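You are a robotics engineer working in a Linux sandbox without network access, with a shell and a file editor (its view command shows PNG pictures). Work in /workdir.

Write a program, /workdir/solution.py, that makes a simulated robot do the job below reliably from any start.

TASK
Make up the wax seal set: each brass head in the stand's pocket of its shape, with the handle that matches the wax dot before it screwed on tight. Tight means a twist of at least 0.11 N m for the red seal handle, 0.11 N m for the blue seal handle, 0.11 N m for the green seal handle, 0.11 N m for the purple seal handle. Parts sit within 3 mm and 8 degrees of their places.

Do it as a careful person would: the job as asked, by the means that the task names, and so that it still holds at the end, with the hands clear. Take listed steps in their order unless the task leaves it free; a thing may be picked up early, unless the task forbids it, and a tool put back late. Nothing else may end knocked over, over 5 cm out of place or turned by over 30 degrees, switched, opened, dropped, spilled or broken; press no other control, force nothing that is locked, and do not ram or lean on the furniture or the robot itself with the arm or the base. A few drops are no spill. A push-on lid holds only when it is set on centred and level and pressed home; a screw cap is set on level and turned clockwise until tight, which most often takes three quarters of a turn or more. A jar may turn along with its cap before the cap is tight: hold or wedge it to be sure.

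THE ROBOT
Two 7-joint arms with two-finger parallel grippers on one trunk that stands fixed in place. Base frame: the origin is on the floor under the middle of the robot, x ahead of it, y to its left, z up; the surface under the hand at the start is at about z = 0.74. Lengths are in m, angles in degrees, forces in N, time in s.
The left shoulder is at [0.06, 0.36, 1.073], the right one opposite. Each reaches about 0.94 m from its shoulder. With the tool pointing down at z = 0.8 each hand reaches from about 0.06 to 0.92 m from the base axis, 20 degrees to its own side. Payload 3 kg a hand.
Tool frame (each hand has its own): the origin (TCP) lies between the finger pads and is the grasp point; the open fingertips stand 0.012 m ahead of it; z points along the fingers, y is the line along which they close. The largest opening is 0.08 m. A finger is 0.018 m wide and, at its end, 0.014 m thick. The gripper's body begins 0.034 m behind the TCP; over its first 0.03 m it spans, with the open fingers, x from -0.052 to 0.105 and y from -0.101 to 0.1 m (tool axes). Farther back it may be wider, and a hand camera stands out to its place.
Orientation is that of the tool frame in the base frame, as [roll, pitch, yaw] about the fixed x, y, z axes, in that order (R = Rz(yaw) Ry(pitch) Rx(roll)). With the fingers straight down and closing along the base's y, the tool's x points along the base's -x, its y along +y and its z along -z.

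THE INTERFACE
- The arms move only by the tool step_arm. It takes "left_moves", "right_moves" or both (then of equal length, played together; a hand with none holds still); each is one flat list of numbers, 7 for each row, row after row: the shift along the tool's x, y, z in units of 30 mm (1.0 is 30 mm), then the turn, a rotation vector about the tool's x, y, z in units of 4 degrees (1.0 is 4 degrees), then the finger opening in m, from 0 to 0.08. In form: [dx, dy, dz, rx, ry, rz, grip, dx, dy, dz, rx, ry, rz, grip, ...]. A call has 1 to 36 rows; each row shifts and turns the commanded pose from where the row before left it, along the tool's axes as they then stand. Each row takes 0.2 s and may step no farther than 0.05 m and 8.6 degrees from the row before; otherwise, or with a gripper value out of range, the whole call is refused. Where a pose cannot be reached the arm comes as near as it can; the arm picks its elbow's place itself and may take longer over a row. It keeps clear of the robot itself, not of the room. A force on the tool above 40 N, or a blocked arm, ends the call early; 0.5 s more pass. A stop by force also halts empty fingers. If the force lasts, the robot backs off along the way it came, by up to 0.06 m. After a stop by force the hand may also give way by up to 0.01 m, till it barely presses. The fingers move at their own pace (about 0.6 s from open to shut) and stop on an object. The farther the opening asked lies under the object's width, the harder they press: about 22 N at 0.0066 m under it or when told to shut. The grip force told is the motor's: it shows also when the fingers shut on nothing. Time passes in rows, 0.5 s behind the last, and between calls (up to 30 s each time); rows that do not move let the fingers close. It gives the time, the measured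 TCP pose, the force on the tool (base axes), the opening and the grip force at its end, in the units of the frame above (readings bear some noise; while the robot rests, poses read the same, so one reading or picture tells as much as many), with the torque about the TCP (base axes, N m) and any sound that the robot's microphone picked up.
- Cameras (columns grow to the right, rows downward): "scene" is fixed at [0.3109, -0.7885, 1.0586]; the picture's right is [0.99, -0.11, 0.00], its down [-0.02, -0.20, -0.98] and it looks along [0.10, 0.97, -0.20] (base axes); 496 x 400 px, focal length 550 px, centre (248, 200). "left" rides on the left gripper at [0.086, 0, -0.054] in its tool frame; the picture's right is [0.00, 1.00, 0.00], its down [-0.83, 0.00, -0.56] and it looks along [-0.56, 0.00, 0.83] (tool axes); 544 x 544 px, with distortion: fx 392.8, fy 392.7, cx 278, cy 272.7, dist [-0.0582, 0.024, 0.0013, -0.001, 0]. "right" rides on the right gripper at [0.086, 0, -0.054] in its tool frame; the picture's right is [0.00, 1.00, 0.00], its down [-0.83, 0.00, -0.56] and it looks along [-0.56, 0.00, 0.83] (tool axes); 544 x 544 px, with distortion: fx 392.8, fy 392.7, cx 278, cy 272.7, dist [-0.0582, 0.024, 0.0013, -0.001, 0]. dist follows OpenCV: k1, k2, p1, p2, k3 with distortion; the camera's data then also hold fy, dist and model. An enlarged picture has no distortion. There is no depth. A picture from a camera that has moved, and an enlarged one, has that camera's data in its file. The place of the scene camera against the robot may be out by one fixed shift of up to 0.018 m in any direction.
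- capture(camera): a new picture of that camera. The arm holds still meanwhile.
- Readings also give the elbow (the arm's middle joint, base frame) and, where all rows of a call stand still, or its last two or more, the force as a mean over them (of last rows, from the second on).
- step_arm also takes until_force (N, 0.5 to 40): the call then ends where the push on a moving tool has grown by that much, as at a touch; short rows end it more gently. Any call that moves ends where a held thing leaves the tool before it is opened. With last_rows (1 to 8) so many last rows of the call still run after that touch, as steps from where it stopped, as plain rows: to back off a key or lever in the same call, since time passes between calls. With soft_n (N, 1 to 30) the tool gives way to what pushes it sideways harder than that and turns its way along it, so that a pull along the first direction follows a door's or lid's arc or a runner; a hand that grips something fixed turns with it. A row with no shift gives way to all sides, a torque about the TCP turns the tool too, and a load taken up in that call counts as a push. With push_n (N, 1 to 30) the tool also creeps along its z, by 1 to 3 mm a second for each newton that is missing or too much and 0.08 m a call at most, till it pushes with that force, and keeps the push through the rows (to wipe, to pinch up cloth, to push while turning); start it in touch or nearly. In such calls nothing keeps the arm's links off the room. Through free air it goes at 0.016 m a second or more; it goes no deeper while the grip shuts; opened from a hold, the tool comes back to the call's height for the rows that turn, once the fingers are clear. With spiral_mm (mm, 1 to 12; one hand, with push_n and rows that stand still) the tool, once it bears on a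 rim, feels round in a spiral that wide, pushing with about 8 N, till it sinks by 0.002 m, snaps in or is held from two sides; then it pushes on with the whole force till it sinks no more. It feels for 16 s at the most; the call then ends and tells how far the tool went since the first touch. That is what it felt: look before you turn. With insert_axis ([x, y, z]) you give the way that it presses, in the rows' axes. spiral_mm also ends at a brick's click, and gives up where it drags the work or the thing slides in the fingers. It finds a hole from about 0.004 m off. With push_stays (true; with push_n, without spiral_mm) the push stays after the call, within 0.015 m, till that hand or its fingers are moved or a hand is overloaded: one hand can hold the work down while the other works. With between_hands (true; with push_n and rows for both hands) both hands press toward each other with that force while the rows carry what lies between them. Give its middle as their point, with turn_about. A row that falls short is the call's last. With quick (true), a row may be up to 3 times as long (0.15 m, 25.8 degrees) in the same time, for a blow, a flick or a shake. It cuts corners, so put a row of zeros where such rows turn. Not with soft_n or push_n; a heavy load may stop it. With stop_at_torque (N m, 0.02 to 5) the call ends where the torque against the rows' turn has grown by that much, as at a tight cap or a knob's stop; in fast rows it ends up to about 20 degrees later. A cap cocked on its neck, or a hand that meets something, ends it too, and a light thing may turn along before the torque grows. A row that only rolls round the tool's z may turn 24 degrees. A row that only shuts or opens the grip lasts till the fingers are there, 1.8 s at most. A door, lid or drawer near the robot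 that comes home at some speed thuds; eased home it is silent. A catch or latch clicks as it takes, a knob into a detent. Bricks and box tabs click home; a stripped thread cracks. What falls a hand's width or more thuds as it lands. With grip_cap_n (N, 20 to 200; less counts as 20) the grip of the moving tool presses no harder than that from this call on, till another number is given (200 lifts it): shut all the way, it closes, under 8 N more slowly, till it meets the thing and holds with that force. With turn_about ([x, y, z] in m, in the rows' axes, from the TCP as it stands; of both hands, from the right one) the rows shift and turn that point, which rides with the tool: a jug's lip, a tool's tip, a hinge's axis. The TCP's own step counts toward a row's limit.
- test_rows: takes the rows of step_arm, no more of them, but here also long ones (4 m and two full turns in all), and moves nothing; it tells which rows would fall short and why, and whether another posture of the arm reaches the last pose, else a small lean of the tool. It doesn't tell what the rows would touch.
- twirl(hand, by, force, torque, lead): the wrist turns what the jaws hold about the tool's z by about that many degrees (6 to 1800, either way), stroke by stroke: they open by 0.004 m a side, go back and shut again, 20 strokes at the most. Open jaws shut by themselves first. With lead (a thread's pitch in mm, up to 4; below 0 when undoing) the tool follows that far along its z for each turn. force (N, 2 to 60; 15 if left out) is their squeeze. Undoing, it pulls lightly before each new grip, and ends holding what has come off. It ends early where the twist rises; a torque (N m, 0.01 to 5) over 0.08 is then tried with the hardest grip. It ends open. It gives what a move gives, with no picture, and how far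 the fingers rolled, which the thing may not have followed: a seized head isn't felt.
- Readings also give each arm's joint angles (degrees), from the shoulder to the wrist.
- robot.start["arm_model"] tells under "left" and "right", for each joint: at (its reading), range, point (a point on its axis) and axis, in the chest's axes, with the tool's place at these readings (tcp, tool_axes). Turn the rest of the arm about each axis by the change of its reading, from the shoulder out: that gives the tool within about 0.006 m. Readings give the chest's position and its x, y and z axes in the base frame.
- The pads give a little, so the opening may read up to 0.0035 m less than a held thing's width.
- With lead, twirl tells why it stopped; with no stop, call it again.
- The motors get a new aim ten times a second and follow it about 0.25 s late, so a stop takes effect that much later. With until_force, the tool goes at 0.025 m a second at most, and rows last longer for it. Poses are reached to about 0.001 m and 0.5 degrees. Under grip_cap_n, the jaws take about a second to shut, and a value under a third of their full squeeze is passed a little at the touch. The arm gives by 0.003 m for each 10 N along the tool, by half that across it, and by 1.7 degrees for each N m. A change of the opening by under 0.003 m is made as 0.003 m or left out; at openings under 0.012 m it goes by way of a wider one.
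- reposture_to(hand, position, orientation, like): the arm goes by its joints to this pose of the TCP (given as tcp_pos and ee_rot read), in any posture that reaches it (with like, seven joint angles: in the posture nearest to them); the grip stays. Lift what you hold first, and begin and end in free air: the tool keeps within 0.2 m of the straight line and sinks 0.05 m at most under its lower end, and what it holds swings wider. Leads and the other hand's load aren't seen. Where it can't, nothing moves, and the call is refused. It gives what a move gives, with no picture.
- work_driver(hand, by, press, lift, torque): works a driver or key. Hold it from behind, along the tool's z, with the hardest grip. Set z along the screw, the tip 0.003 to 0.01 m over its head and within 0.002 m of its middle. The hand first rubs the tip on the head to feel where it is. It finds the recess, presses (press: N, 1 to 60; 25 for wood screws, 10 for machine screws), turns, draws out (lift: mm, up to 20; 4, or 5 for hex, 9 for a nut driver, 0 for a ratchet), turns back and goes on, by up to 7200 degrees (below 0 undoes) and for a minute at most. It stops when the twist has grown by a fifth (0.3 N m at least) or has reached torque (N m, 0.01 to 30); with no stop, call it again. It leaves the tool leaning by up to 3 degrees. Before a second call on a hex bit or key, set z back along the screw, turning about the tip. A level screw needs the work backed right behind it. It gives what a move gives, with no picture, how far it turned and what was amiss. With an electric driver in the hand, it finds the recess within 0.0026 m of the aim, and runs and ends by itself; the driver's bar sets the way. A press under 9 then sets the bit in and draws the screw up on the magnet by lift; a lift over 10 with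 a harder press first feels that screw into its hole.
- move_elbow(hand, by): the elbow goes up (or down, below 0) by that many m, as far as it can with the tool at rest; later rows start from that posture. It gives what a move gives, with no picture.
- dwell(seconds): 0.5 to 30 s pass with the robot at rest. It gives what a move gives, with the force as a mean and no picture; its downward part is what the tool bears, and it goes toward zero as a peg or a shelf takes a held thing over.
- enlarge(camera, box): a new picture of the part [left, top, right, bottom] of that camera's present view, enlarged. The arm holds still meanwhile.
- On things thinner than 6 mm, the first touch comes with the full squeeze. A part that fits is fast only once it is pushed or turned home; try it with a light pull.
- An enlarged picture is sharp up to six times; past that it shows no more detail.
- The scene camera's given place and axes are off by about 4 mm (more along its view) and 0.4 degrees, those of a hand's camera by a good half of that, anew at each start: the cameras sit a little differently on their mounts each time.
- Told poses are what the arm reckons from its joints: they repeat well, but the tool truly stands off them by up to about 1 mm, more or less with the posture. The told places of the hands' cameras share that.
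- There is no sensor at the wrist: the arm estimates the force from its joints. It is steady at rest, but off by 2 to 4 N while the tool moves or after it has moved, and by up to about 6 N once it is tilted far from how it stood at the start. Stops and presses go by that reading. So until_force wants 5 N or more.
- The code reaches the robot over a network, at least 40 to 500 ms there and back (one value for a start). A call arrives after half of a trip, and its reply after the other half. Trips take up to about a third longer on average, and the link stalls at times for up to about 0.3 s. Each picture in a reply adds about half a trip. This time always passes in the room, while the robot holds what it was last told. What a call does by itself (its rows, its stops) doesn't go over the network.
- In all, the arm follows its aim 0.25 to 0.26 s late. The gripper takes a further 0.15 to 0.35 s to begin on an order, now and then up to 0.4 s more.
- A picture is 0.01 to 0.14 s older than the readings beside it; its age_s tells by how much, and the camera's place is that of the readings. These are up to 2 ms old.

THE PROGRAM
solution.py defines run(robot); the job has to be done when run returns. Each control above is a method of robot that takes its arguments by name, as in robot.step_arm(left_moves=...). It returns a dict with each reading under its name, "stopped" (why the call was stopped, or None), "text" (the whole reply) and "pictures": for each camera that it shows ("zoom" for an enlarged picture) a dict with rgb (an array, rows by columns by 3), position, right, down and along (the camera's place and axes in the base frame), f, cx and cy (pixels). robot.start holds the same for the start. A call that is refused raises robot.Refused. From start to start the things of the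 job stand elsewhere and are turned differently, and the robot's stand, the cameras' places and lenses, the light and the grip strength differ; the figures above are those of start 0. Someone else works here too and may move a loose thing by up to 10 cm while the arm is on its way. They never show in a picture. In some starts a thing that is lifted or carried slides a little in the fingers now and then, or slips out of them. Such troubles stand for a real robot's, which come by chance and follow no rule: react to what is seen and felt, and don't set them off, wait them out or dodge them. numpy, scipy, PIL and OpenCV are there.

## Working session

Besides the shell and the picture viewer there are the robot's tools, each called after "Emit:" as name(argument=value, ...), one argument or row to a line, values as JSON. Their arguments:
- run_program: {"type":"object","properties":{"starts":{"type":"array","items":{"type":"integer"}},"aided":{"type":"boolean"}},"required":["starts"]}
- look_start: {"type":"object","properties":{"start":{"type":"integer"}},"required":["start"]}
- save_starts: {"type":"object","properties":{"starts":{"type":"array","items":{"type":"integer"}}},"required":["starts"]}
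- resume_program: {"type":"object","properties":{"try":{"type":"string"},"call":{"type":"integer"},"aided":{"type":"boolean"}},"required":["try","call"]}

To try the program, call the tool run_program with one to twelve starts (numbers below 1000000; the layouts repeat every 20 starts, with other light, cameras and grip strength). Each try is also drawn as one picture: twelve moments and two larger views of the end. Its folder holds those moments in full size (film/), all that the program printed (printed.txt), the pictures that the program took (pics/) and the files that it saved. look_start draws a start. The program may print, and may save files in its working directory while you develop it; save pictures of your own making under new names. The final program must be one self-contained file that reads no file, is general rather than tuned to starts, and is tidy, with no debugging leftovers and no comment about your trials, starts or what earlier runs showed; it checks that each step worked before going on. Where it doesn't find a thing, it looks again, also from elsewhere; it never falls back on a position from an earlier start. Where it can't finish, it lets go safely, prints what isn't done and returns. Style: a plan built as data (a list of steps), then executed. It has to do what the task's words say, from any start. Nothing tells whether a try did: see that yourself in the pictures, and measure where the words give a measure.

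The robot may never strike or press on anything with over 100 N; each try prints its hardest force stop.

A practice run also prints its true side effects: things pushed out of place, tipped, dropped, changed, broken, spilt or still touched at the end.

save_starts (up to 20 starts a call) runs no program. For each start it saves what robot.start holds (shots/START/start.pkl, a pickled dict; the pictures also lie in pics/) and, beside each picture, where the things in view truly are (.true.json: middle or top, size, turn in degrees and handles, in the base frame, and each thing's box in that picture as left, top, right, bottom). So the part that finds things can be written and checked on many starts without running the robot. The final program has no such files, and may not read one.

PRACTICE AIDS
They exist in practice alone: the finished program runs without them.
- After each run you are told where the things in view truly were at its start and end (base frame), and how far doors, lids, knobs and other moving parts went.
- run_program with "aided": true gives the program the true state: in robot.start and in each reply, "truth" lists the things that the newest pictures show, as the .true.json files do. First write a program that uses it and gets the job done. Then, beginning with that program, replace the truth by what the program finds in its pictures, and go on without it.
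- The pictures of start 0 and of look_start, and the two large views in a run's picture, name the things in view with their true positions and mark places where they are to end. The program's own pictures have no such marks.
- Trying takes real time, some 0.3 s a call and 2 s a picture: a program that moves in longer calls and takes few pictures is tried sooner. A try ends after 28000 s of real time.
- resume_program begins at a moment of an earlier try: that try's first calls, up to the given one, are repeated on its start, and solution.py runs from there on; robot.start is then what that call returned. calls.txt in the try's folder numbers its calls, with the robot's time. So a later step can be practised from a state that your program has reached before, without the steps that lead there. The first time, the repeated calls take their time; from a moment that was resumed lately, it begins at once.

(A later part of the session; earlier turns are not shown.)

```bash
cd /workdir; cat src/a_geometry.py src/b_things.py src/c_arm.py
```

```text
"""Makes up the wax seal set: each brass head in its pocket, its handle screwed on tight.

Lengths are in mm and angles in degrees. A pose is a 4 x 4 matrix, in the base frame unless its name says otherwise.
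"""
from collections import namedtuple
from contextlib import suppress
from functools import cached_property
from itertools import combinations, product

import cv2
import numpy as np
from numpy.linalg import inv, norm
from scipy.optimize import linear_sum_assignment
from scipy.spatial import ConvexHull, cKDTree
from scipy.spatial.transform import Rotation

# ---------------------------------------------------------------- geometry

UP = np.array([0., 0., 1.])
DOWN = np.diag([-1., 1., -1., 1.])


def shift(x=0., y=0., z=0.):
    pose = np.eye(4)
    pose[:3, 3] = x, y, z
    return pose


def turn(x=0., y=0., z=0.):
    """The turn by this rotation vector."""
    pose = np.eye(4)
    pose[:3, :3] = Rotation.from_rotvec([x, y, z], degrees=True).as_matrix()
    return pose


def to_pose(six):
    return shift(*six[:3]) @ turn(*six[3:])


def to_six(pose):
    return np.r_[pose[:3, 3], Rotation.from_matrix(pose[:3, :3]).as_rotvec(degrees=True)]


def carry(pose, points):
    return np.asarray(points, float) @ pose[:3, :3].T + pose[:3, 3]


def unit(vectors):
    return vectors / (norm(vectors, axis=-1, keepdims=True) + 1e-12)


def angle(a, b):
    return np.degrees(np.arccos(np.clip(unit(a) @ unit(b), -1, 1)))


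def bearing(vector):
    return np.degrees(np.arctan2(vector[1], vector[0]))


def wrap(degrees):
    return (degrees + 180) % 360 - 180


def swing(a, b):
    """The rotation vector of the least turn that takes direction a to direction b."""
    return unit(np.cross(a, b)) * angle(a, b)


def tilt(pose):
    return angle(pose[:3, 2], UP)


def tool_pose(target, yaw, lean=0., target_in_tool=(0, 0, 0)):
    """The tool pointing down, leaning about its y, with the target at the given place in its own frame."""
    return shift(*target) @ turn(z=yaw) @ DOWN @ turn(y=lean) @ shift(*np.negative(target_in_tool))


def ngon(sides, a, b=None, phase=0.):
    t = (np.arange(sides) + phase) * 2 * np.pi / sides
    return np.c_[a * np.cos(t), (b or a) * np.sin(t)]


def layer(polygon, z):
    return np.c_[polygon, np.full(len(polygon), float(z))]


def box(x, y, z):
    return np.array([(i, j, k) for i in x for j in y for k in z], float)


def outward(polygon):
    """The outward normal of each side of an anticlockwise polygon."""
    sides = np.roll(polygon, -1, 0) - polygon
    return unit(np.c_[sides[:, 1], -sides[:, 0]])


def widen(polygon, by):
    after = outward(polygon)
    before = np.roll(after, 1, 0)
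    return polygon + by * (after + before) / (1 + (after * before).sum(1))[:, None]


def hull(points):
    """The indices of the convex hull of plane points, anticlockwise."""
    return cv2.convexHull(points.astype(np.float32), returnPoints=False)[:, 0]


def beyond(polygon, points):
    """How far each point lies outside a convex, anticlockwise polygon (below 0: inside)."""
    normals = outward(polygon)
    return (points @ normals.T - (polygon * normals).sum(1)).max(1)


# ---------------------------------------------------------------- what the things look like

def log_ratio(a, b):
    return np.log((a + 8) / (b + 8))


def brassy(rgb):
    red, green, blue = np.moveaxis(rgb, -1, 0)
    return log_ratio(np.minimum(red, 1.3 * green), blue) - 3 * np.maximum(log_ratio(green, red), 0)


def dark(rgb):
    return -np.log(rgb[..., 1] + 10)


def tint(rgb, colour):
    """How strongly pixels show one of the four colours of the wax and the handles (above 0: they do)."""
    red, green, blue = np.moveaxis(rgb, -1, 0)
    return {'red': lambda: np.minimum(0.6 * log_ratio(red, np.maximum(green, blue)), 2.5 * log_ratio(blue, 0.65 * green)),
            'blue': lambda: np.minimum(log_ratio(blue, green), 2 * log_ratio(green, 0.95 * red)),
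            'green': lambda: np.minimum(log_ratio(green, red), 2 * log_ratio(green, blue)),
            'purple': lambda: np.minimum(log_ratio(blue, red) * 2, log_ratio(red, green) * 2)}[colour]()


class Solid:
    """A body made of convex parts. Each part has a mark: a function of colour that is higher on it than beside it.

    The roughness is how far the true outline may lie off the model's.
    """

    def __init__(self, parts, marks=None, roughness=0.08):
        self.parts, self.marks, self.roughness = parts, marks, roughness
        self.points = np.vstack(parts)
        self.bounds = np.array([self.points.min(0), self.points.max(0)])
        self.faces = [np.unique(ConvexHull(part).equations.round(3), axis=0) for part in parts]

    @cached_property
    def skin(self):
        """Points on and just under the surface, 4 mm apart at the most."""
        axes = [np.linspace(low, high, int((high - low) / 4) + 2) for low, high in self.bounds.T]
        grid = np.stack(np.meshgrid(*axes), -1).reshape(-1, 3)
        depth = np.min([(grid @ faces[:, :3].T + faces[:, 3]).max(1) for faces in self.faces], axis=0)
        return np.r_[self.points, grid[(depth < 0.2) & (depth > -3)]]

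    def outline(self, view, pose):
        """Points on the outline (own frame), their outward directions in the picture, and their marks."""
        step = max(3, view.scale(pose[:3, 3]))
        pixels = [view.project(carry(pose, part)) for part in self.parts]
        rims = [hull(part) for part in pixels]
        pieces = []
        for i, rim in enumerate(rims):
            points, at, normals = trace(self.parts[i][rim], pixels[i][rim], step)
            free = np.ones(len(at), bool)
            for j in set(range(len(rims))) - {i}:
                free &= beyond(pixels[j][rims[j]], at + 2 * normals) > 0
            pieces.append((points[free], normals[free], self.marks[i]))
        return pieces

    def hides(self, eye, points, margin):
        """Which points the body covers from the eye (all in its own frame)."""
        hidden = np.zeros(len(points), bool)
        for faces in self.faces:
            near = faces[:, :3] @ eye + faces[:, 3] - margin
            far = points @ faces[:, :3].T + faces[:, 3] - margin
            crossing = near / np.where(near == far, 1e-9, near - far)
            enters = np.where(near > 0, np.where(far < 0, crossing, 2), 0).max(1)
            leaves = np.where((near <= 0) & (far > 0), crossing, 1).min(1)
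            hidden |= enters < leaves
        return hidden


def trace(points, pixels, step):
    """Evenly spaced points round a polygon that is given in space and in the picture, with its normals there."""
    lengths = norm(np.roll(pixels, -1, 0) - pixels, axis=1)
    starts = np.r_[0, np.cumsum(lengths)]
    along = np.arange(step / 2, starts[-1], max(step, starts[-1] / 400))
    side = np.searchsorted(starts, along) - 1
    t = ((along - starts[side]) / lengths[side])[:, None]
    points, at = (a[side] * (1 - t) + np.roll(a, -1, 0)[side] * t for a in (points, pixels))
    return points, at, outward(pixels)[side]


def lathe(profile):
    return np.vstack([layer(ngon(24, radius), z) for radius, z in profile])


def slab(polygon, bottom, top):
    return np.r_[layer(polygon, bottom), layer(polygon, top)]


HALF_HEART = np.array([(0, -15.54), (8.57, -7.41), (14.28, 0.32), (15.49, 6.52), (12.71, 12.1), (7.73, 13.95),
                       (3.08, 12.39), (0, 9.04)])
SHAPES = {'square': ngon(4, 16.26, phase=0.5), 'heart': np.r_[HALF_HEART, HALF_HEART[-2:0:-1] * [-1, 1]],
          'hexagon': ngon(6, 14.5), 'oval': ngon(14, 16.5, 11.23)}
SYMMETRY = {'square': 4, 'heart': 1, 'hexagon': 6, 'oval': 2}
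COLOURS = ('red', 'blue', 'green', 'purple')
HANDLE_PROFILE = [(7.85, 0), (7.9, 13.2), (7.5, 14.2), (8.5, 16.9), (6.07, 21.2), (6.07, 27), (7.2, 32.6), (9.8, 42.6),
                  (13, 53.4), (13.72, 60.5), (13.72, 67.5), (11.3, 74.1), (5.8, 78.4)]
TABLE, MAT, HOLDER = 740., 749., 761.                 # heights of their tops
MAT_SIZE, STAND_SIZE = np.array([780., 235.]), np.array([235., 80., 26.])
MAT_COLOUR = np.array([1.05, 1., 0.89], np.float32)
POCKET_DEPTH, COLLAR_TOP, THREAD_TOP, PITCH = 7., 21.8, 28.3, 1.25
POCKETS = {shape: shift(55 * (i - 1.5), 11, -POCKET_DEPTH) for i, shape in enumerate(SHAPES)}
DOTS = {shape: np.array([pocket[0, 3], -23, 1]) for shape, pocket in POCKETS.items()}


def head_solid(shape):
    """A seal head, from the middle of its face up to the tip of its stud."""
    halves = [HALF_HEART, HALF_HEART * [-1, 1]] if shape == 'heart' else [SHAPES[shape]]
    parts = [slab(half, 0, 16) for half in halves]
    parts += [lathe([(7.2, 16), (6.95, COLLAR_TOP)]), lathe([(3.95, COLLAR_TOP), (3.95, THREAD_TOP), (2.9, 30)])]
    return Solid(parts, [brassy] * len(parts), roughness=0.2)


def handle_solid(colour):
    """A handle, from the foot of its brass ferrule up."""
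    parts = [lathe(HANDLE_PROFILE[a:b + 1]) for a, b in ((0, 1), (2, 4), (4, 5), (5, 6), (6, 7), (7, 12))]
    return Solid(parts, [brassy] + [lambda rgb: tint(rgb, colour)] * 5, roughness=0.3)


class StandSolid(Solid):
    """The wood of the stand, from the middle of its top. The pale floors of its pockets count as part of its outline."""

    def __init__(self):
        arc = 4 * ngon(12, 1)[:4]
        corner = STAND_SIZE[:2] / 2 - 4 + arc
        rim = np.vstack([corner, corner[::-1] * [-1, 1], -corner, corner[::-1] * [1, -1]])
        super().__init__([slab(rim, -19.5, 0)], [dark])

    def outline(self, view, pose):
        pieces = [(points[::2], normals[::2], mark) for points, normals, mark in super().outline(view, pose)]
        for shape, polygon in SHAPES.items():
            rims = [carry(POCKETS[shape], rim) for rim in (layer(widen(polygon, 0.62), POCKET_DEPTH), layer(polygon, 0.4))]
            pixels = [view.project(carry(pose, rim)) for rim in rims]
            for i in (0, 1):
                points, at, normals = trace(rims[i], pixels[i], max(3, view.scale(pose[:3, 3])))
                other = pixels[1 - i].astype(np.float32)
                seen = np.array([cv2.pointPolygonTest(other, tuple(p), False) > 0 for p in at], bool)
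                pieces.append((points[seen], normals[seen], dark))
        return pieces


def finger_boxes(opening):
    """The fingers as boxes (lowest and highest corner) in the tool frame."""
    steps = ((9, 14.5, -5, 12), (10.5, 21, -15, -5), (10.5, 26, -34, -15))
    return [np.sort([(-x, side * opening / 2, back), (x, side * (opening / 2 + y), front)], axis=0)
            for side in (-1, 1) for x, y, back, front in steps]


BODY_BOXES = list(np.array([((-24, -101, -100), (24, 101, -34)),        # the hand
                            ((-54, -26, -95), (-24, 26, -45)),          # the box on its back
                            ((24, -22, -110), (107, 22, -46)),          # the camera
                            ((107, -22, -95), (123, 22, -57)),
                            ((-60, -60, -300), (60, 60, -100)),         # the wrist
                            ((-125, -70, -265), (125, 70, -170))], float))
DOT = Solid([lathe([(9, -1), (9, 1)])])
PEGS = ngon(4, 45.25, phase=0.5)
PEG_HOLDER = Solid([box((-60, 60), (-60, 60), (MAT - HOLDER, 0))] + [slab(peg + ngon(8, 4), 0, 10) for peg in PEGS])


class Thing:
    """Something on the table. Its pose is None while it is lost. It rides along with what it is `on`."""

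    def __init__(self, name, solid, kind=None, symmetry=0):
        self.name, self.solid, self.kind, self.symmetry = name, solid, kind, symmetry
        self.local = self.on = self.last_seen = None

    def put(self, pose, on=None):
        self.on, self.local = on, pose if on is None else inv(on.pose) @ pose
        return self

    def lose(self):
        if self.pose is not None:
            self.last_seen = self.pose
        self.local = self.on = None

    @property
    def pose(self):
        if self.on is None:
            return self.local
        return None if self.on.pose is None else self.on.pose @ self.local

    @property
    def middle(self):
        return carry(self.pose, self.solid.bounds.mean(0))


# How a part is gripped along its axis (height over its foot, opening of the fingers) and from the side (heights, the
# best first), how high it is lifted, how far the tool may lean to stand it up, and from what tilt it rights itself.
Hold = namedtuple('Hold', 'along across lift leans slack')
HEAD_HOLD = Hold((29.4, 28), (12,), 24, (-30, 50), 42)
HANDLE_HOLD = Hold((62, 38), (62, 9, 24), 40, (-48, 62), 5)


class Part(Thing):
    """A head or a handle. It belongs at `seat` in the frame of its `home`, or up to `travel` below that. Seen within
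    `leeway` of there, it can be nowhere else."""

    def __init__(self, name, solid, kind, symmetry, hold, seat, leeway, travel=0.):
        super().__init__(name, solid, kind, symmetry)
        self.hold, self.seat, self.leeway, self.travel = hold, seat, leeway, travel
        self.home = None
        self.tight = False
        self.radius = norm(np.ptp(solid.bounds, axis=0)) / 2

    @property
    def at_home(self):
        if self.pose is None or self.home.pose is None or self.on not in (None, self.home):
            return False
        off = inv(self.home.pose @ self.seat) @ self.pose
        askew = abs(wrap(bearing(off[:3, 0]) * self.symmetry)) / max(self.symmetry, 1)
        return max(norm(off[:2, 3]), off[2, 3], -off[2, 3] - self.travel) < self.leeway and max(tilt(off), askew) < 8

    def note(self, pose):
        """Takes this as its pose, set true on whatever it stands on."""
        if self.put(pose).at_home:
            local = inv(self.home.pose) @ pose
            place = (0, 0, local[2, 3]) if self.travel else (*local[:2, 3], self.seat[2, 3])
            self.put(self.home.pose @ shift(*place) @ turn(z=bearing(local[:3, 0])), self.home)
        elif tilt(pose) < 5:
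            for height in TABLE, MAT, HOLDER:
                if abs(pose[2, 3] - height) < 4:
                    self.put(shift(*self.middle[:2], height) @ turn(z=bearing(pose[:3, 0])))

# ---------------------------------------------------------------- the robot

TWIST = 0.2         # N m: well over the 0.11 that counts as tight, as the arm feels it only roughly


class Setback(Exception):
    """A step did not work out and may be tried again."""


class View:
    """A picture of a hand's camera, free of distortion."""

    def __init__(self, picture, arm):
        self.raw = cv2.GaussianBlur(picture['rgb'].astype(np.float32), (0, 0), 0.9)
        self.size = np.array(self.raw.shape[1::-1])
        self.f = picture['f']
        self.centre = np.array([picture['cx'], picture['cy']]) - 0.5
        self.told = camera_pose(picture)
        self.arm = arm
        self.fingers = Thing('fingers', Solid([box(*corners.T) for corners in finger_boxes(arm.opening)])).put(arm.pose)

    @property
    def rgb(self):
        return self.raw * self.arm.gains

    @property
    def camera(self):
        return self.told @ self.arm.mount

    def project(self, points):
        ahead = carry(inv(self.camera), points)
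        return ahead[..., :2] / np.maximum(ahead[..., 2:], 1) * self.f + self.centre

    def ray(self, pixel):
        return unit(self.camera[:3, :3] @ np.r_[(pixel - self.centre) / self.f, 1])

    def at_height(self, pixel, z):
        eye, ray = self.camera[:3, 3], self.ray(pixel)
        return eye + ray * (z - eye[2]) / ray[2]

    def scale(self, point):
        """Pixels to the mm at this point."""
        return self.f / max(carry(inv(self.camera), point)[2], 1)

    def sample(self, pixels):
        columns, rows = np.moveaxis(pixels.astype(np.float32), -1, 0)
        return cv2.remap(self.raw, columns, rows, cv2.INTER_LINEAR, borderMode=cv2.BORDER_REPLICATE) * self.arm.gains


def camera_pose(picture):
    pose = shift(*np.multiply(picture['position'], 1000))
    pose[:3, :3] = Rotation.from_matrix(np.c_[picture['right'], picture['down'], picture['along']]).as_matrix()
    return pose


class Arm:
    """One arm with its gripper and camera. `mount` is how the camera truly sits against its told place, and
    `gains` take the cast out of its colours."""

    def __init__(self, robot, hand, readings):
        self.robot, self.hand, self.readings = robot, hand, readings
        self.side = 1 if hand == 'right' else -1
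        model, picture = robot.start['arm_model'][hand], robot.start['pictures'][hand]
        self.shoulder = np.add(readings['chest position'], model['point'][0]) * 1000
        self.lens = picture['f'], np.array([picture['cx'], picture['cy']]), np.array(picture['rgb'].shape[1::-1])
        self.camera_in_tool = inv(self.pose) @ camera_pose(picture)
        self.mount, self.gains = np.eye(4), np.ones(3, np.float32)
        self.grip = 80.
        self.rest = tool_pose((550, -650 * self.side, 1050), 0)
        self.easy_posture, self.cramped = self.read('joint angles'), False

    def read(self, name):
        return np.array(self.readings[f'{self.hand}_{name}'], float)

    @property
    def pose(self):
        pose = shift(*self.read('tcp_pos') * 1000)
        pose[:3, :3] = Rotation.from_euler('xyz', self.read('ee_rot'), degrees=True).as_matrix()
        return pose

    @property
    def opening(self):
        return float(self.read('opening')) * 1000

    def heading(self, point):
        return bearing(point - self.shoulder)

    def stretch(self, pose):
        """How far the flange is from the shoulder with the tool at this pose."""
        return norm(carry(pose, (0, 0, -210)) - self.shoulder)

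    def split(self, pose):
        """A pose as the wrist's roll from the middle of its range, the tool's yaw, and its swing from straight down."""
        off_plumb = swing(-UP, pose[:3, 2])
        yaw = bearing((turn(*-off_plumb) @ pose @ DOWN)[:3, 0])
        middle = self.heading(carry(pose, (0, 0, -210))) + 45 * self.side
        roll, present = wrap(yaw - middle), -45 - self.read('joint angles')[6]
        if abs(roll) > 150 and abs(present) > 150:
            roll = present + wrap(roll - present)
        return roll, middle + roll, off_plumb

    def path(self, start, goals, step, degrees):
        """Poses from start through the goals, in straight lines, with the wrist inside its range."""
        poses = [start]
        for goal in goals:
            a, b = (np.r_[pose[:3, 3], self.split(pose)[2], self.split(pose)[1]] for pose in (poses[-1], goal))
            count = int(max(norm((b - a)[:3]) / step, (norm((b - a)[3:6]) + abs(b[6] - a[6])) / degrees)) + 1
            poses += [to_pose(c[:6]) @ turn(z=c[6]) @ DOWN for c in np.linspace(a, b, count + 1)[1:]]
        return poses

    def rows(self, poses):
        steps = [to_six(inv(a) @ b) / [30, 30, 30, 4, 4, 4] for a, b in zip(poses, poses[1:])]
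        return [float(value) for step in steps for value in (*step, self.grip / 1000)]

    def within_reach(self, pose):
        """The pose, drawn in towards the shoulder if it is too far out."""
        inwards = unit((self.shoulder - pose[:3, 3]) * [1, 1, 0])
        return shift(*inwards * max(self.stretch(pose) - 760, 0)) @ pose

    def reaches(self, *goals):
        rows = self.rows(self.path(self.pose, goals, 150, 45))
        try:
            return 'fall short' not in self.robot.test_rows(**{self.hand + '_moves': rows})['text']
        except self.robot.Refused:
            return False

    def play(self, poses, **options):
        """Goes through poses that begin at the present one. Returns whether it got to the last one."""
        for first in range(0, len(poses) - 1, 36):
            rows = self.rows(poses[first:first + 37])
            self.readings.update(self.robot.step_arm(**{self.hand + '_moves': rows}, **options))
            if self.readings['stopped']:
                return False
        miss = to_six(inv(poses[-1]) @ self.pose)
        return norm(miss[:3]) < 10 and norm(miss[3:]) < 5

    def move(self, *goals, step=40., **options):
        return self.play(self.path(self.pose, goals, step, 8), **options)

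    def go(self, *goals, **options):
        if not self.move(*goals, **options):
            raise self.hindrance()

    def hindrance(self):
        self.cramped = not self.readings['stopped']
        reason = (self.readings['stopped'] or 'out of reach').split(';')[0].split(': ')[-1]
        return Setback(f'the {self.hand} hand stopped ({reason})')

    def unwind(self):
        """Goes by its joints to the rest pose, in an easy posture."""
        angles = Rotation.from_matrix(self.rest[:3, :3]).as_euler('xyz', degrees=True)
        self.cramped = False
        self.readings.update(self.robot.reposture_to(hand=self.hand, position=(self.rest[:3, 3] / 1000).tolist(),
                                                     orientation=angles.tolist(), like=self.easy_posture.tolist()))

    def feel(self, goal, step=40., force=9):
        """Goes slowly, ready to stop at a touch. Returns whether it got to the goal untouched."""
        if self.move(goal, step=step, until_force=force):
            return True
        if 'force' not in (self.readings['stopped'] or ''):
            raise self.hindrance()
        return False

    def ease(self, goal, back, tolerance, tip=(0, 0, 0)):
        """Feels its way to the goal from the direction `back`, minding the tip. Returns whether it got there untouched.

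        The joints overshoot small steps, so what is amiss is taken out a third at a time, and by shifts alone.
        """
        free = self.feel(shift(*back * 14) @ goal, step=5)
        stages = [14, 9, 6, 3.5, 1.5, 0] + [4, 2, 0] * 3
        for distance, then in zip(stages, stages[1:]):
            miss = carry(goal, tip) + back * distance - carry(self.pose, tip)
            along = back * (miss @ back)
            if not free or distance == 0 and norm(miss - along) < tolerance and norm(along) < 0.6:
                break
            correction = 0.35 * ((miss - along) * (norm(miss - along) > 0.8 * tolerance) + along)
            free = self.feel(shift(*correction + back * (then - distance)) @ self.pose)
        return free

    def twirl(self, turns):
        """Screws in what lies between the fingers. Returns the turns made and whether the twist was reached."""
        reply = self.robot.twirl(hand=self.hand, by=360. * turns, force=15, torque=TWIST, lead=PITCH)
        self.readings.update(reply)
        self.grip = self.opening
        return abs(reply['fingers rolled']) / 360, 'rose to the torque' in reply['text']

        self.grip = opening
        self.play([self.pose] * 2)

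    def look(self, target=None, radius=45.):
        """A picture of what lies within the radius of the target, or of the camera's whole view."""
        f, centre, size = self.lens
        corner, width = np.zeros(2), size
        if target is not None:
            ahead = carry(inv(self.pose @ self.camera_in_tool @ self.mount), target)
            width = np.full(2, np.clip(2 * f * radius / ahead[2], 90, size.min()))
            corner = np.clip(centre + f * ahead[:2] / ahead[2] - width / 2, 0, size - width)
        corner = corner.astype(int)
        reply = self.robot.enlarge(camera=self.hand, box=[int(v) for v in (*corner, *(corner + width.astype(int)))])
        return View(reply['pictures']['zoom'], self)
```

```bash
cd /workdir; cat src/e_bench.py src/g_job.py
```

```text
# ---------------------------------------------------------------- what is where

SURVEYS = ((520, 0, 1.), (620, 25, 0.8), (450, -25, 0.6))   # the camera's x and yaw, and how strictly colours are taken
SAFE_HEIGHT, CLUTTER_TOP, FARTHEST = 1000, 772, 880
SURE = 0.7                                                  # the share of an outline that has to be found


def raised(pose, height):
    return shift(z=max(height - pose[2, 3], 0)) @ pose


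class Bench:
    """What is known of the table, how to find out more, and where a hand may go."""

    def __init__(self, robot):
        readings = dict(robot.start)
        self.arms = [Arm(robot, hand, readings) for hand in ('right', 'left')]
        self.mat, self.stand, self.holder = Thing('mat', None), Thing('stand', StandSolid()), Thing('holder', PEG_HOLDER)
        self.heads = {shape: Part(f'{shape} head', head_solid(shape), 'brass', SYMMETRY[shape], HEAD_HOLD,
                                  POCKETS[shape], leeway=2.8) for shape in SHAPES}
        self.handles = {colour: Part(f'{colour} handle', handle_solid(colour), colour, 0, HANDLE_HOLD,
                                     shift(z=THREAD_TOP), leeway=6, travel=7) for colour in COLOURS}
        self.parts = [*self.handles.values(), *self.heads.values()]
        self.dots = []
        self.retries, self.chance = 0, np.random.default_rng(0)

    def known(self, *but):
        things = [self.stand, self.holder, *self.parts, *self.dots]
        return [thing for thing in things if thing.pose is not None and thing not in but]

    def cloud(self, *but):
        """Points on all known things but these and what rides on them."""
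        things = [thing for thing in self.known(*but) if thing.on is None or thing.on not in but]
        return np.vstack([np.zeros((1, 3))] + [carry(thing.pose, thing.solid.skin) for thing in things])

    def off_mat(self, points):
        return (abs(carry(inv(self.mat.pose), points)[..., :2]) - MAT_SIZE / 2).max(-1)

    def headroom(self, pose, opening):
        """How far the fingers are over the mat or the table, and the rest of the hand over any clutter too."""
        fingers, body = (carry(pose, np.vstack([box(*corners.T) for corners in boxes]))
                         for boxes in (finger_boxes(opening), BODY_BOXES))
        return min((fingers[:, 2] - np.where(self.off_mat(fingers) < 4, MAT, TABLE)).min(),
                   (body[:, 2] - np.where(self.off_mat(body) < 35, MAT + 3, CLUTTER_TOP)).min())

    def is_clear(self, poses, opening, margin, cloud, load=None):
        """Whether the hand, and its load, keep the margin from the cloud of points at all these poses."""
        if self.mat.pose is not None and any(self.headroom(pose, opening) < 1 for pose in poses):
            return False
        boxes = finger_boxes(opening) + BODY_BOXES
        if load is not None:
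            points = carry(load.local, load.solid.points)
            across = norm(points[:, :2], axis=1).max()
            boxes = boxes + [[(-across, -across, points[:, 2].min()), (across, across, points[:, 2].max())]]
        boxes = np.array(boxes) + np.array([[-margin], [margin]])
        for pose in poses:
            points = carry(inv(pose), cloud)
            points = points[((points > boxes[:, 0].min(0)) & (points < boxes[:, 1].max(0))).all(1)][:, None]
            if ((points > boxes[:, 0]) & (points < boxes[:, 1])).all(2).any():
                return False
        return True

    def load(self, arm):
        return next((part for part in self.parts if part.on is arm), None)

    def is_parked(self, arm):
        return norm(arm.pose[:3, 3] - arm.rest[:3, 3]) < 50

    def make_way(self, arm):
        for other in self.arms:
            if other is not arm and not self.is_parked(other):
                self.take_route(other, other.rest)

    def travel(self, arm, goal):
        self.make_way(arm)
        self.take_route(arm, goal)

    def take_route(self, arm, goal):
        """Goes to the goal by the lowest way that is clear."""
        load, start = self.load(arm), arm.pose
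        cloud = self.cloud(load)
        if load is None:
            arm.grip = 80.
        for height in [*np.arange(min(start[2, 3], goal[2, 3]), SAFE_HEIGHT, 15), SAFE_HEIGHT]:
            up, over = raised(start, height), raised(goal, height)
            if self.is_clear(arm.path(up, [over], 12, 6), arm.grip, 10, cloud, load):
                break
        arm.go(up, up, over, over, goal, goal, goal, step=45 if load is None else 25)

    def look_from(self, arm, viewpoint, *target):
        viewpoint, cloud = arm.within_reach(viewpoint), self.cloud()
        while viewpoint[2, 3] < SAFE_HEIGHT and not self.is_clear([viewpoint], 80, 15, cloud):
            viewpoint = shift(z=15) @ viewpoint
        self.travel(arm, viewpoint)
        return arm.look(*target)

    def nearest_arm(self, point):
        """The arm to use at a point; the one at work is preferred as long as it has no need to stretch."""
        def effort(arm):
            return max(arm.stretch(tool_pose(point, 0)), 620) + 20 * self.is_parked(arm)
        return min(self.arms, key=effort)

    def survey(self, x, yaw):
        """Pictures of the whole table from above."""
        return [self.look_from(arm, tool_pose((x, y, 1150), yaw, 26, arm.camera_in_tool[:3, 3]))
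                for arm in sorted(self.arms, key=self.is_parked) for y in ((-80, -300) if arm.side > 0 else (140, 360))]

    def locate_stand(self, views):
        """Finds the mat and the stand in a survey, and looks closely at the stand. Returns whether it is there."""
        self.mat.put(find_mat(views))
        for arm in self.arms:
            balance_colours(arm, views, self.mat.pose)
        guess, close_views = find_stand(views), []
        if self.off_mat(guess[:3, 3]) > STAND_SIZE[1]:
            return False
        for arm in sorted(self.arms, key=self.is_parked):
            close_views += self.measure_stand(arm, guess)
            if self.stand.pose is None:
                return False
        if not self.dots:
            self.read_dots(close_views)
        return True

    def measure_stand(self, arm, guess):
        """Looks at the stand from all sides, which also shows how the hand's camera sits. Returns the views."""
        middle = guess[:3, 3]
        views = [self.look_from(arm, tool_pose(middle, arm.heading(middle) + yaw * arm.side, lean, place))
                 for yaw, lean, place in ((-75, 0, (-60, 0, 170)), (0, 22, (-50, 0, 150)),
                                          (85, 0, (-60, 0, 170)), (180, 25, (-50, 0, 150)))]
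        mount = arm.mount
        self.stand.put(guess)
        pose, share = fit(self.stand.solid, views, guess, (6, 6, 0.7, 4, 4, 4), self.known(self.stand, *self.dots),
                          slide=12, calibrate=True)
        if share < 0.7:
            arm.mount = mount
            self.stand.lose()
            return []
        self.note_stand(pose)
        return views

    def note_stand(self, pose):
        """The stand lies flat on the mat, unless it hangs over the edge so far that it tips."""
        flat = shift(*pose[:2, 3], MAT + STAND_SIZE[2]) @ turn(z=bearing(pose[:3, 0]))
        self.stand.put(flat if tilt(pose) < 1.2 and abs(pose[2, 3] - flat[2, 3]) < 2 else pose)

    def read_dots(self, views):
        """Gives each head the handle whose colour its wax dot has."""
        tints = []
        for dot in DOTS.values():
            colours = colours_at(carry(self.stand.pose, dot + layer(ngon(12, 4), 0)), views, ())
            tints.append([np.median(tint(colours, colour)) for colour in COLOURS])
        for shape, i in zip(DOTS, linear_sum_assignment(tints, maximize=True)[1]):
            self.heads[shape].home = self.stand
            self.handles[COLOURS[i]].home = self.heads[shape]
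            self.dots.append(Thing('wax dot', DOT, COLOURS[i]).put(self.stand.pose @ shift(*DOTS[shape]), self.stand))

    def inspect(self, part, place, yaw, radius):
        """Looks at a place from two sides, and notes which part of this kind lies there, if any. One that lies
        well off the place gets a second, closer look."""
        arm = self.nearest_arm(place)
        views = [self.look_from(arm, tool_pose(place, arm.heading(place) + yaw + side, 0, (-30, 0, max(915 - place[2], 130))),
                                place, part.radius + radius) for side in (-50, 50)]
        alike = [other for other in self.parts if other.kind == part.kind and not other.at_home] or [part]
        share, found, pose = recognise(alike, views, place, self.known())
        if share < SURE:
            return
        middle = found.put(pose).middle
        if norm((middle - place)[:2]) > 25 and radius > 20:
            found.lose()
            self.inspect(found, middle, yaw, 20)
        found.note(pose if found.pose is None else found.pose)
        self.note_holder()

    def note_holder(self):
        """Two handles on opposite pegs tell where the holder is."""
        feet = [handle.pose[:3, 3] for handle in self.handles.values() if handle.pose is not None and handle.pose[2, 3] == HOLDER]
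        for a, b in combinations(feet, 2):
            if abs(norm(a - b) - norm(PEGS[0] - PEGS[2])) < 2.5:
                self.holder.put(shift(*(a + b) / 2) @ turn(z=bearing(a - b) + 45))

    def places_to_inspect(self, part, views, strictness):
        z, others = MAT + 13 if part.symmetry else HOLDER + 44, self.known(self.stand, self.holder)
        points = [patch.point for view in views for patch in patches_of(view, part.kind, z, others, strictness)
                  if patch.point[0] < FARTHEST and patch.area > 250]
        groups = []
        for point in points:
            group = next((group for group in groups if norm(group[0] - point) < 25), None)
            groups.append([point]) if group is None else group.append(point)
        places = [np.median(group, axis=0) for group in groups]
        return sorted(places, key=lambda place: (max(self.off_mat(place), 30), place[1]))

    def lost(self):
        return [part for part in self.parts if part.local is None]

    def search(self, wanted):
        """Finds whatever is lost: first where it was last seen, then all over the table, from more and more sides."""
        if self.stand.pose is not None:
            for part in self.lost():
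                if part.local is None and part.last_seen is not None:
                    self.inspect(part, carry(part.last_seen, part.solid.bounds.mean(0)), 0, 45)
        for x, yaw, strictness in SURVEYS:
            if all(thing.pose is not None for thing in (self.stand, *wanted)):
                return
            views = self.survey(x, yaw)
            if (self.stand.pose is None or not self.dots) and not self.locate_stand(views):
                continue
            for kind in dict.fromkeys(part.kind for part in self.lost()):
                alike = [part for part in self.lost() if part.kind == kind]
                for place in self.places_to_inspect(alike[0], views, strictness)[:8]:
                    if any(part.local is None for part in alike):
                        self.inspect(alike[0], place, 2 * yaw, 25)
        for thing in (self.stand, *wanted):
            if thing.pose is None:
                raise Setback(f'the {thing.name} is nowhere to be seen')

    def doubt(self, thing):
        """A thing is not where it was; nor, perhaps, is anything else that lies loose."""
        for part in self.parts:
            if part.on is None and part.kind != 'brass' and thing.kind in COLOURS:
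                part.lose()
        thing.lose()
        raise Setback(f'the {thing.name} is not where it was')

    def measure(self, part, views):
        """Measures a part again where it lies. Returns whether it is there."""
        before, seated = part.pose, part.at_home
        pose, share = fit(part.solid, views, before, (2, 2, 0.4, 0.4, 0.4, 3), self.known(part), slide=5)
        part.note(pose)
        there = (share > 0.62 and norm((pose - before)[:3, 3]) < 4 and part.at_home == seated
                 and not is_mistaken(part, pose, views, self.known(part)))
        if not there:
            part.note(before)
        return there

    def check(self, part, views):
        if not self.measure(part, views):
            self.doubt(part)

    def check_stand(self, views):
        """Measures the stand again, together with the heads in it. It can tip only over a near edge of the mat."""
        things = [self.stand] + [head for head in self.heads.values() if head.on is self.stand]
        on_mat = carry(inv(self.mat.pose), self.stand.middle)[:2]
        about_y, about_x = abs(on_mat) > MAT_SIZE / 2 - 20
        give = np.array([0, 0, max(about_x, about_y), about_x, about_y, 0])
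        spread = np.array([2, 2, 0.25, 0.12, 0.12, 2])
        pose, share = follow(Thing('stand', Assembly(things)).put(self.stand.pose), views, self.known(*things, *self.dots),
                             self.mat.pose @ shift(*on_mat), spread + 0.1 * give, spread + give)
        if share < 0.6:
            self.doubt(self.stand)
        self.note_stand(pose)

    def check_load(self, arm, part, views):
        """Measures a part in the fingers. It can slide down between them, or swivel about their line."""
        pose, share = follow(part, views, self.known(part), arm.pose,
                             (0.3, 0.5, 2, 0.2, 0.4, 1.5), (1, 0.5, 4, 0.2, 5, 3), offsets=range(0, 21, 5))
        if share < 0.65:
            raise Setback(f'the {part.name} has shifted in the fingers')
        part.put(pose, arm)


# ---------------------------------------------------------------- the job

Step = namedtuple('Step', 'aim action part is_done needs')
TRIES = 12


def make_plan(bench):
    """The heads go in first, as handles would stand in the hand's way. Pockets far off the mat come last: the
    weight in the others keeps the stand down. Of the handles, the nearest go first, so none has to go over another."""
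    heads = sorted(bench.heads.values(), key=lambda head: bench.off_mat((bench.stand.pose @ head.seat)[:3, 3]))
    handles = sorted(bench.handles.values(), key=lambda handle: (
        np.inf if handle.pose is None else norm(handle.middle - bench.stand.middle)))
    seated = {head: Step(f'the {head.name} in its pocket', bring_home, head, is_in_place, None) for head in heads}
    plan = list(seated.values())
    for handle in handles:
        set_on = Step(f'the {handle.name} on the {handle.home.name}', bring_home, handle, is_in_place, seated[handle.home])
        plan += [set_on, Step(f'the {handle.name} tight', tighten, handle, is_tight, set_on)]
    return plan


def is_in_place(part):
    return part.at_home


def is_tight(part):
    return part.at_home and part.tight


def attempt(robot, bench, action, *arguments):
    """Returns whether the action went well. If not, the hands are freed and drawn back."""
    mishaps = Setback, robot.Refused, ValueError, cv2.error
    try:
        action(*arguments)
        return True
    except mishaps as mishap:
        print(f'Setback: {mishap}.')
        with suppress(*mishaps):
            recover(bench)
        return False


def execute(robot, bench, plan):
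    """Works on the first open step, again and again, until none is left. A step that has gone wrong twice lets the
    others of its stage go first."""
    tries, setbacks = dict.fromkeys(plan, 0), dict.fromkeys(plan, 0)
    while True:
        ready = [step for step in plan if not step.is_done(step.part) and tries[step] < TRIES
                 and (step.needs is None or step.needs.is_done(step.needs.part))]
        if not ready:
            return
        step = min(ready, key=lambda step: (step.needs is not None, setbacks[step] // 2))
        bench.retries = setbacks[step] + tries[step] // 4
        tries[step] += 1
        setbacks[step] += not attempt(robot, bench, step.action, bench, step.part)


def run(robot):
    bench = Bench(robot)
    for _ in range(3):
        if not bench.dots or bench.stand.pose is None:
            attempt(robot, bench, bench.search, bench.parts)
    if bench.dots and bench.stand.pose is not None:
        plan = make_plan(bench)
        execute(robot, bench, plan)
        undone = [step.aim for step in plan if not step.is_done(step.part)]
    else:
        undone = ['all of it, as the stand was not found']
    for arm in bench.arms:
        attempt(robot, bench, bench.take_route, arm, arm.rest)
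    print('Not done: ' + '; '.join(undone) + '.' if undone else 'The seal set is made up.')
```

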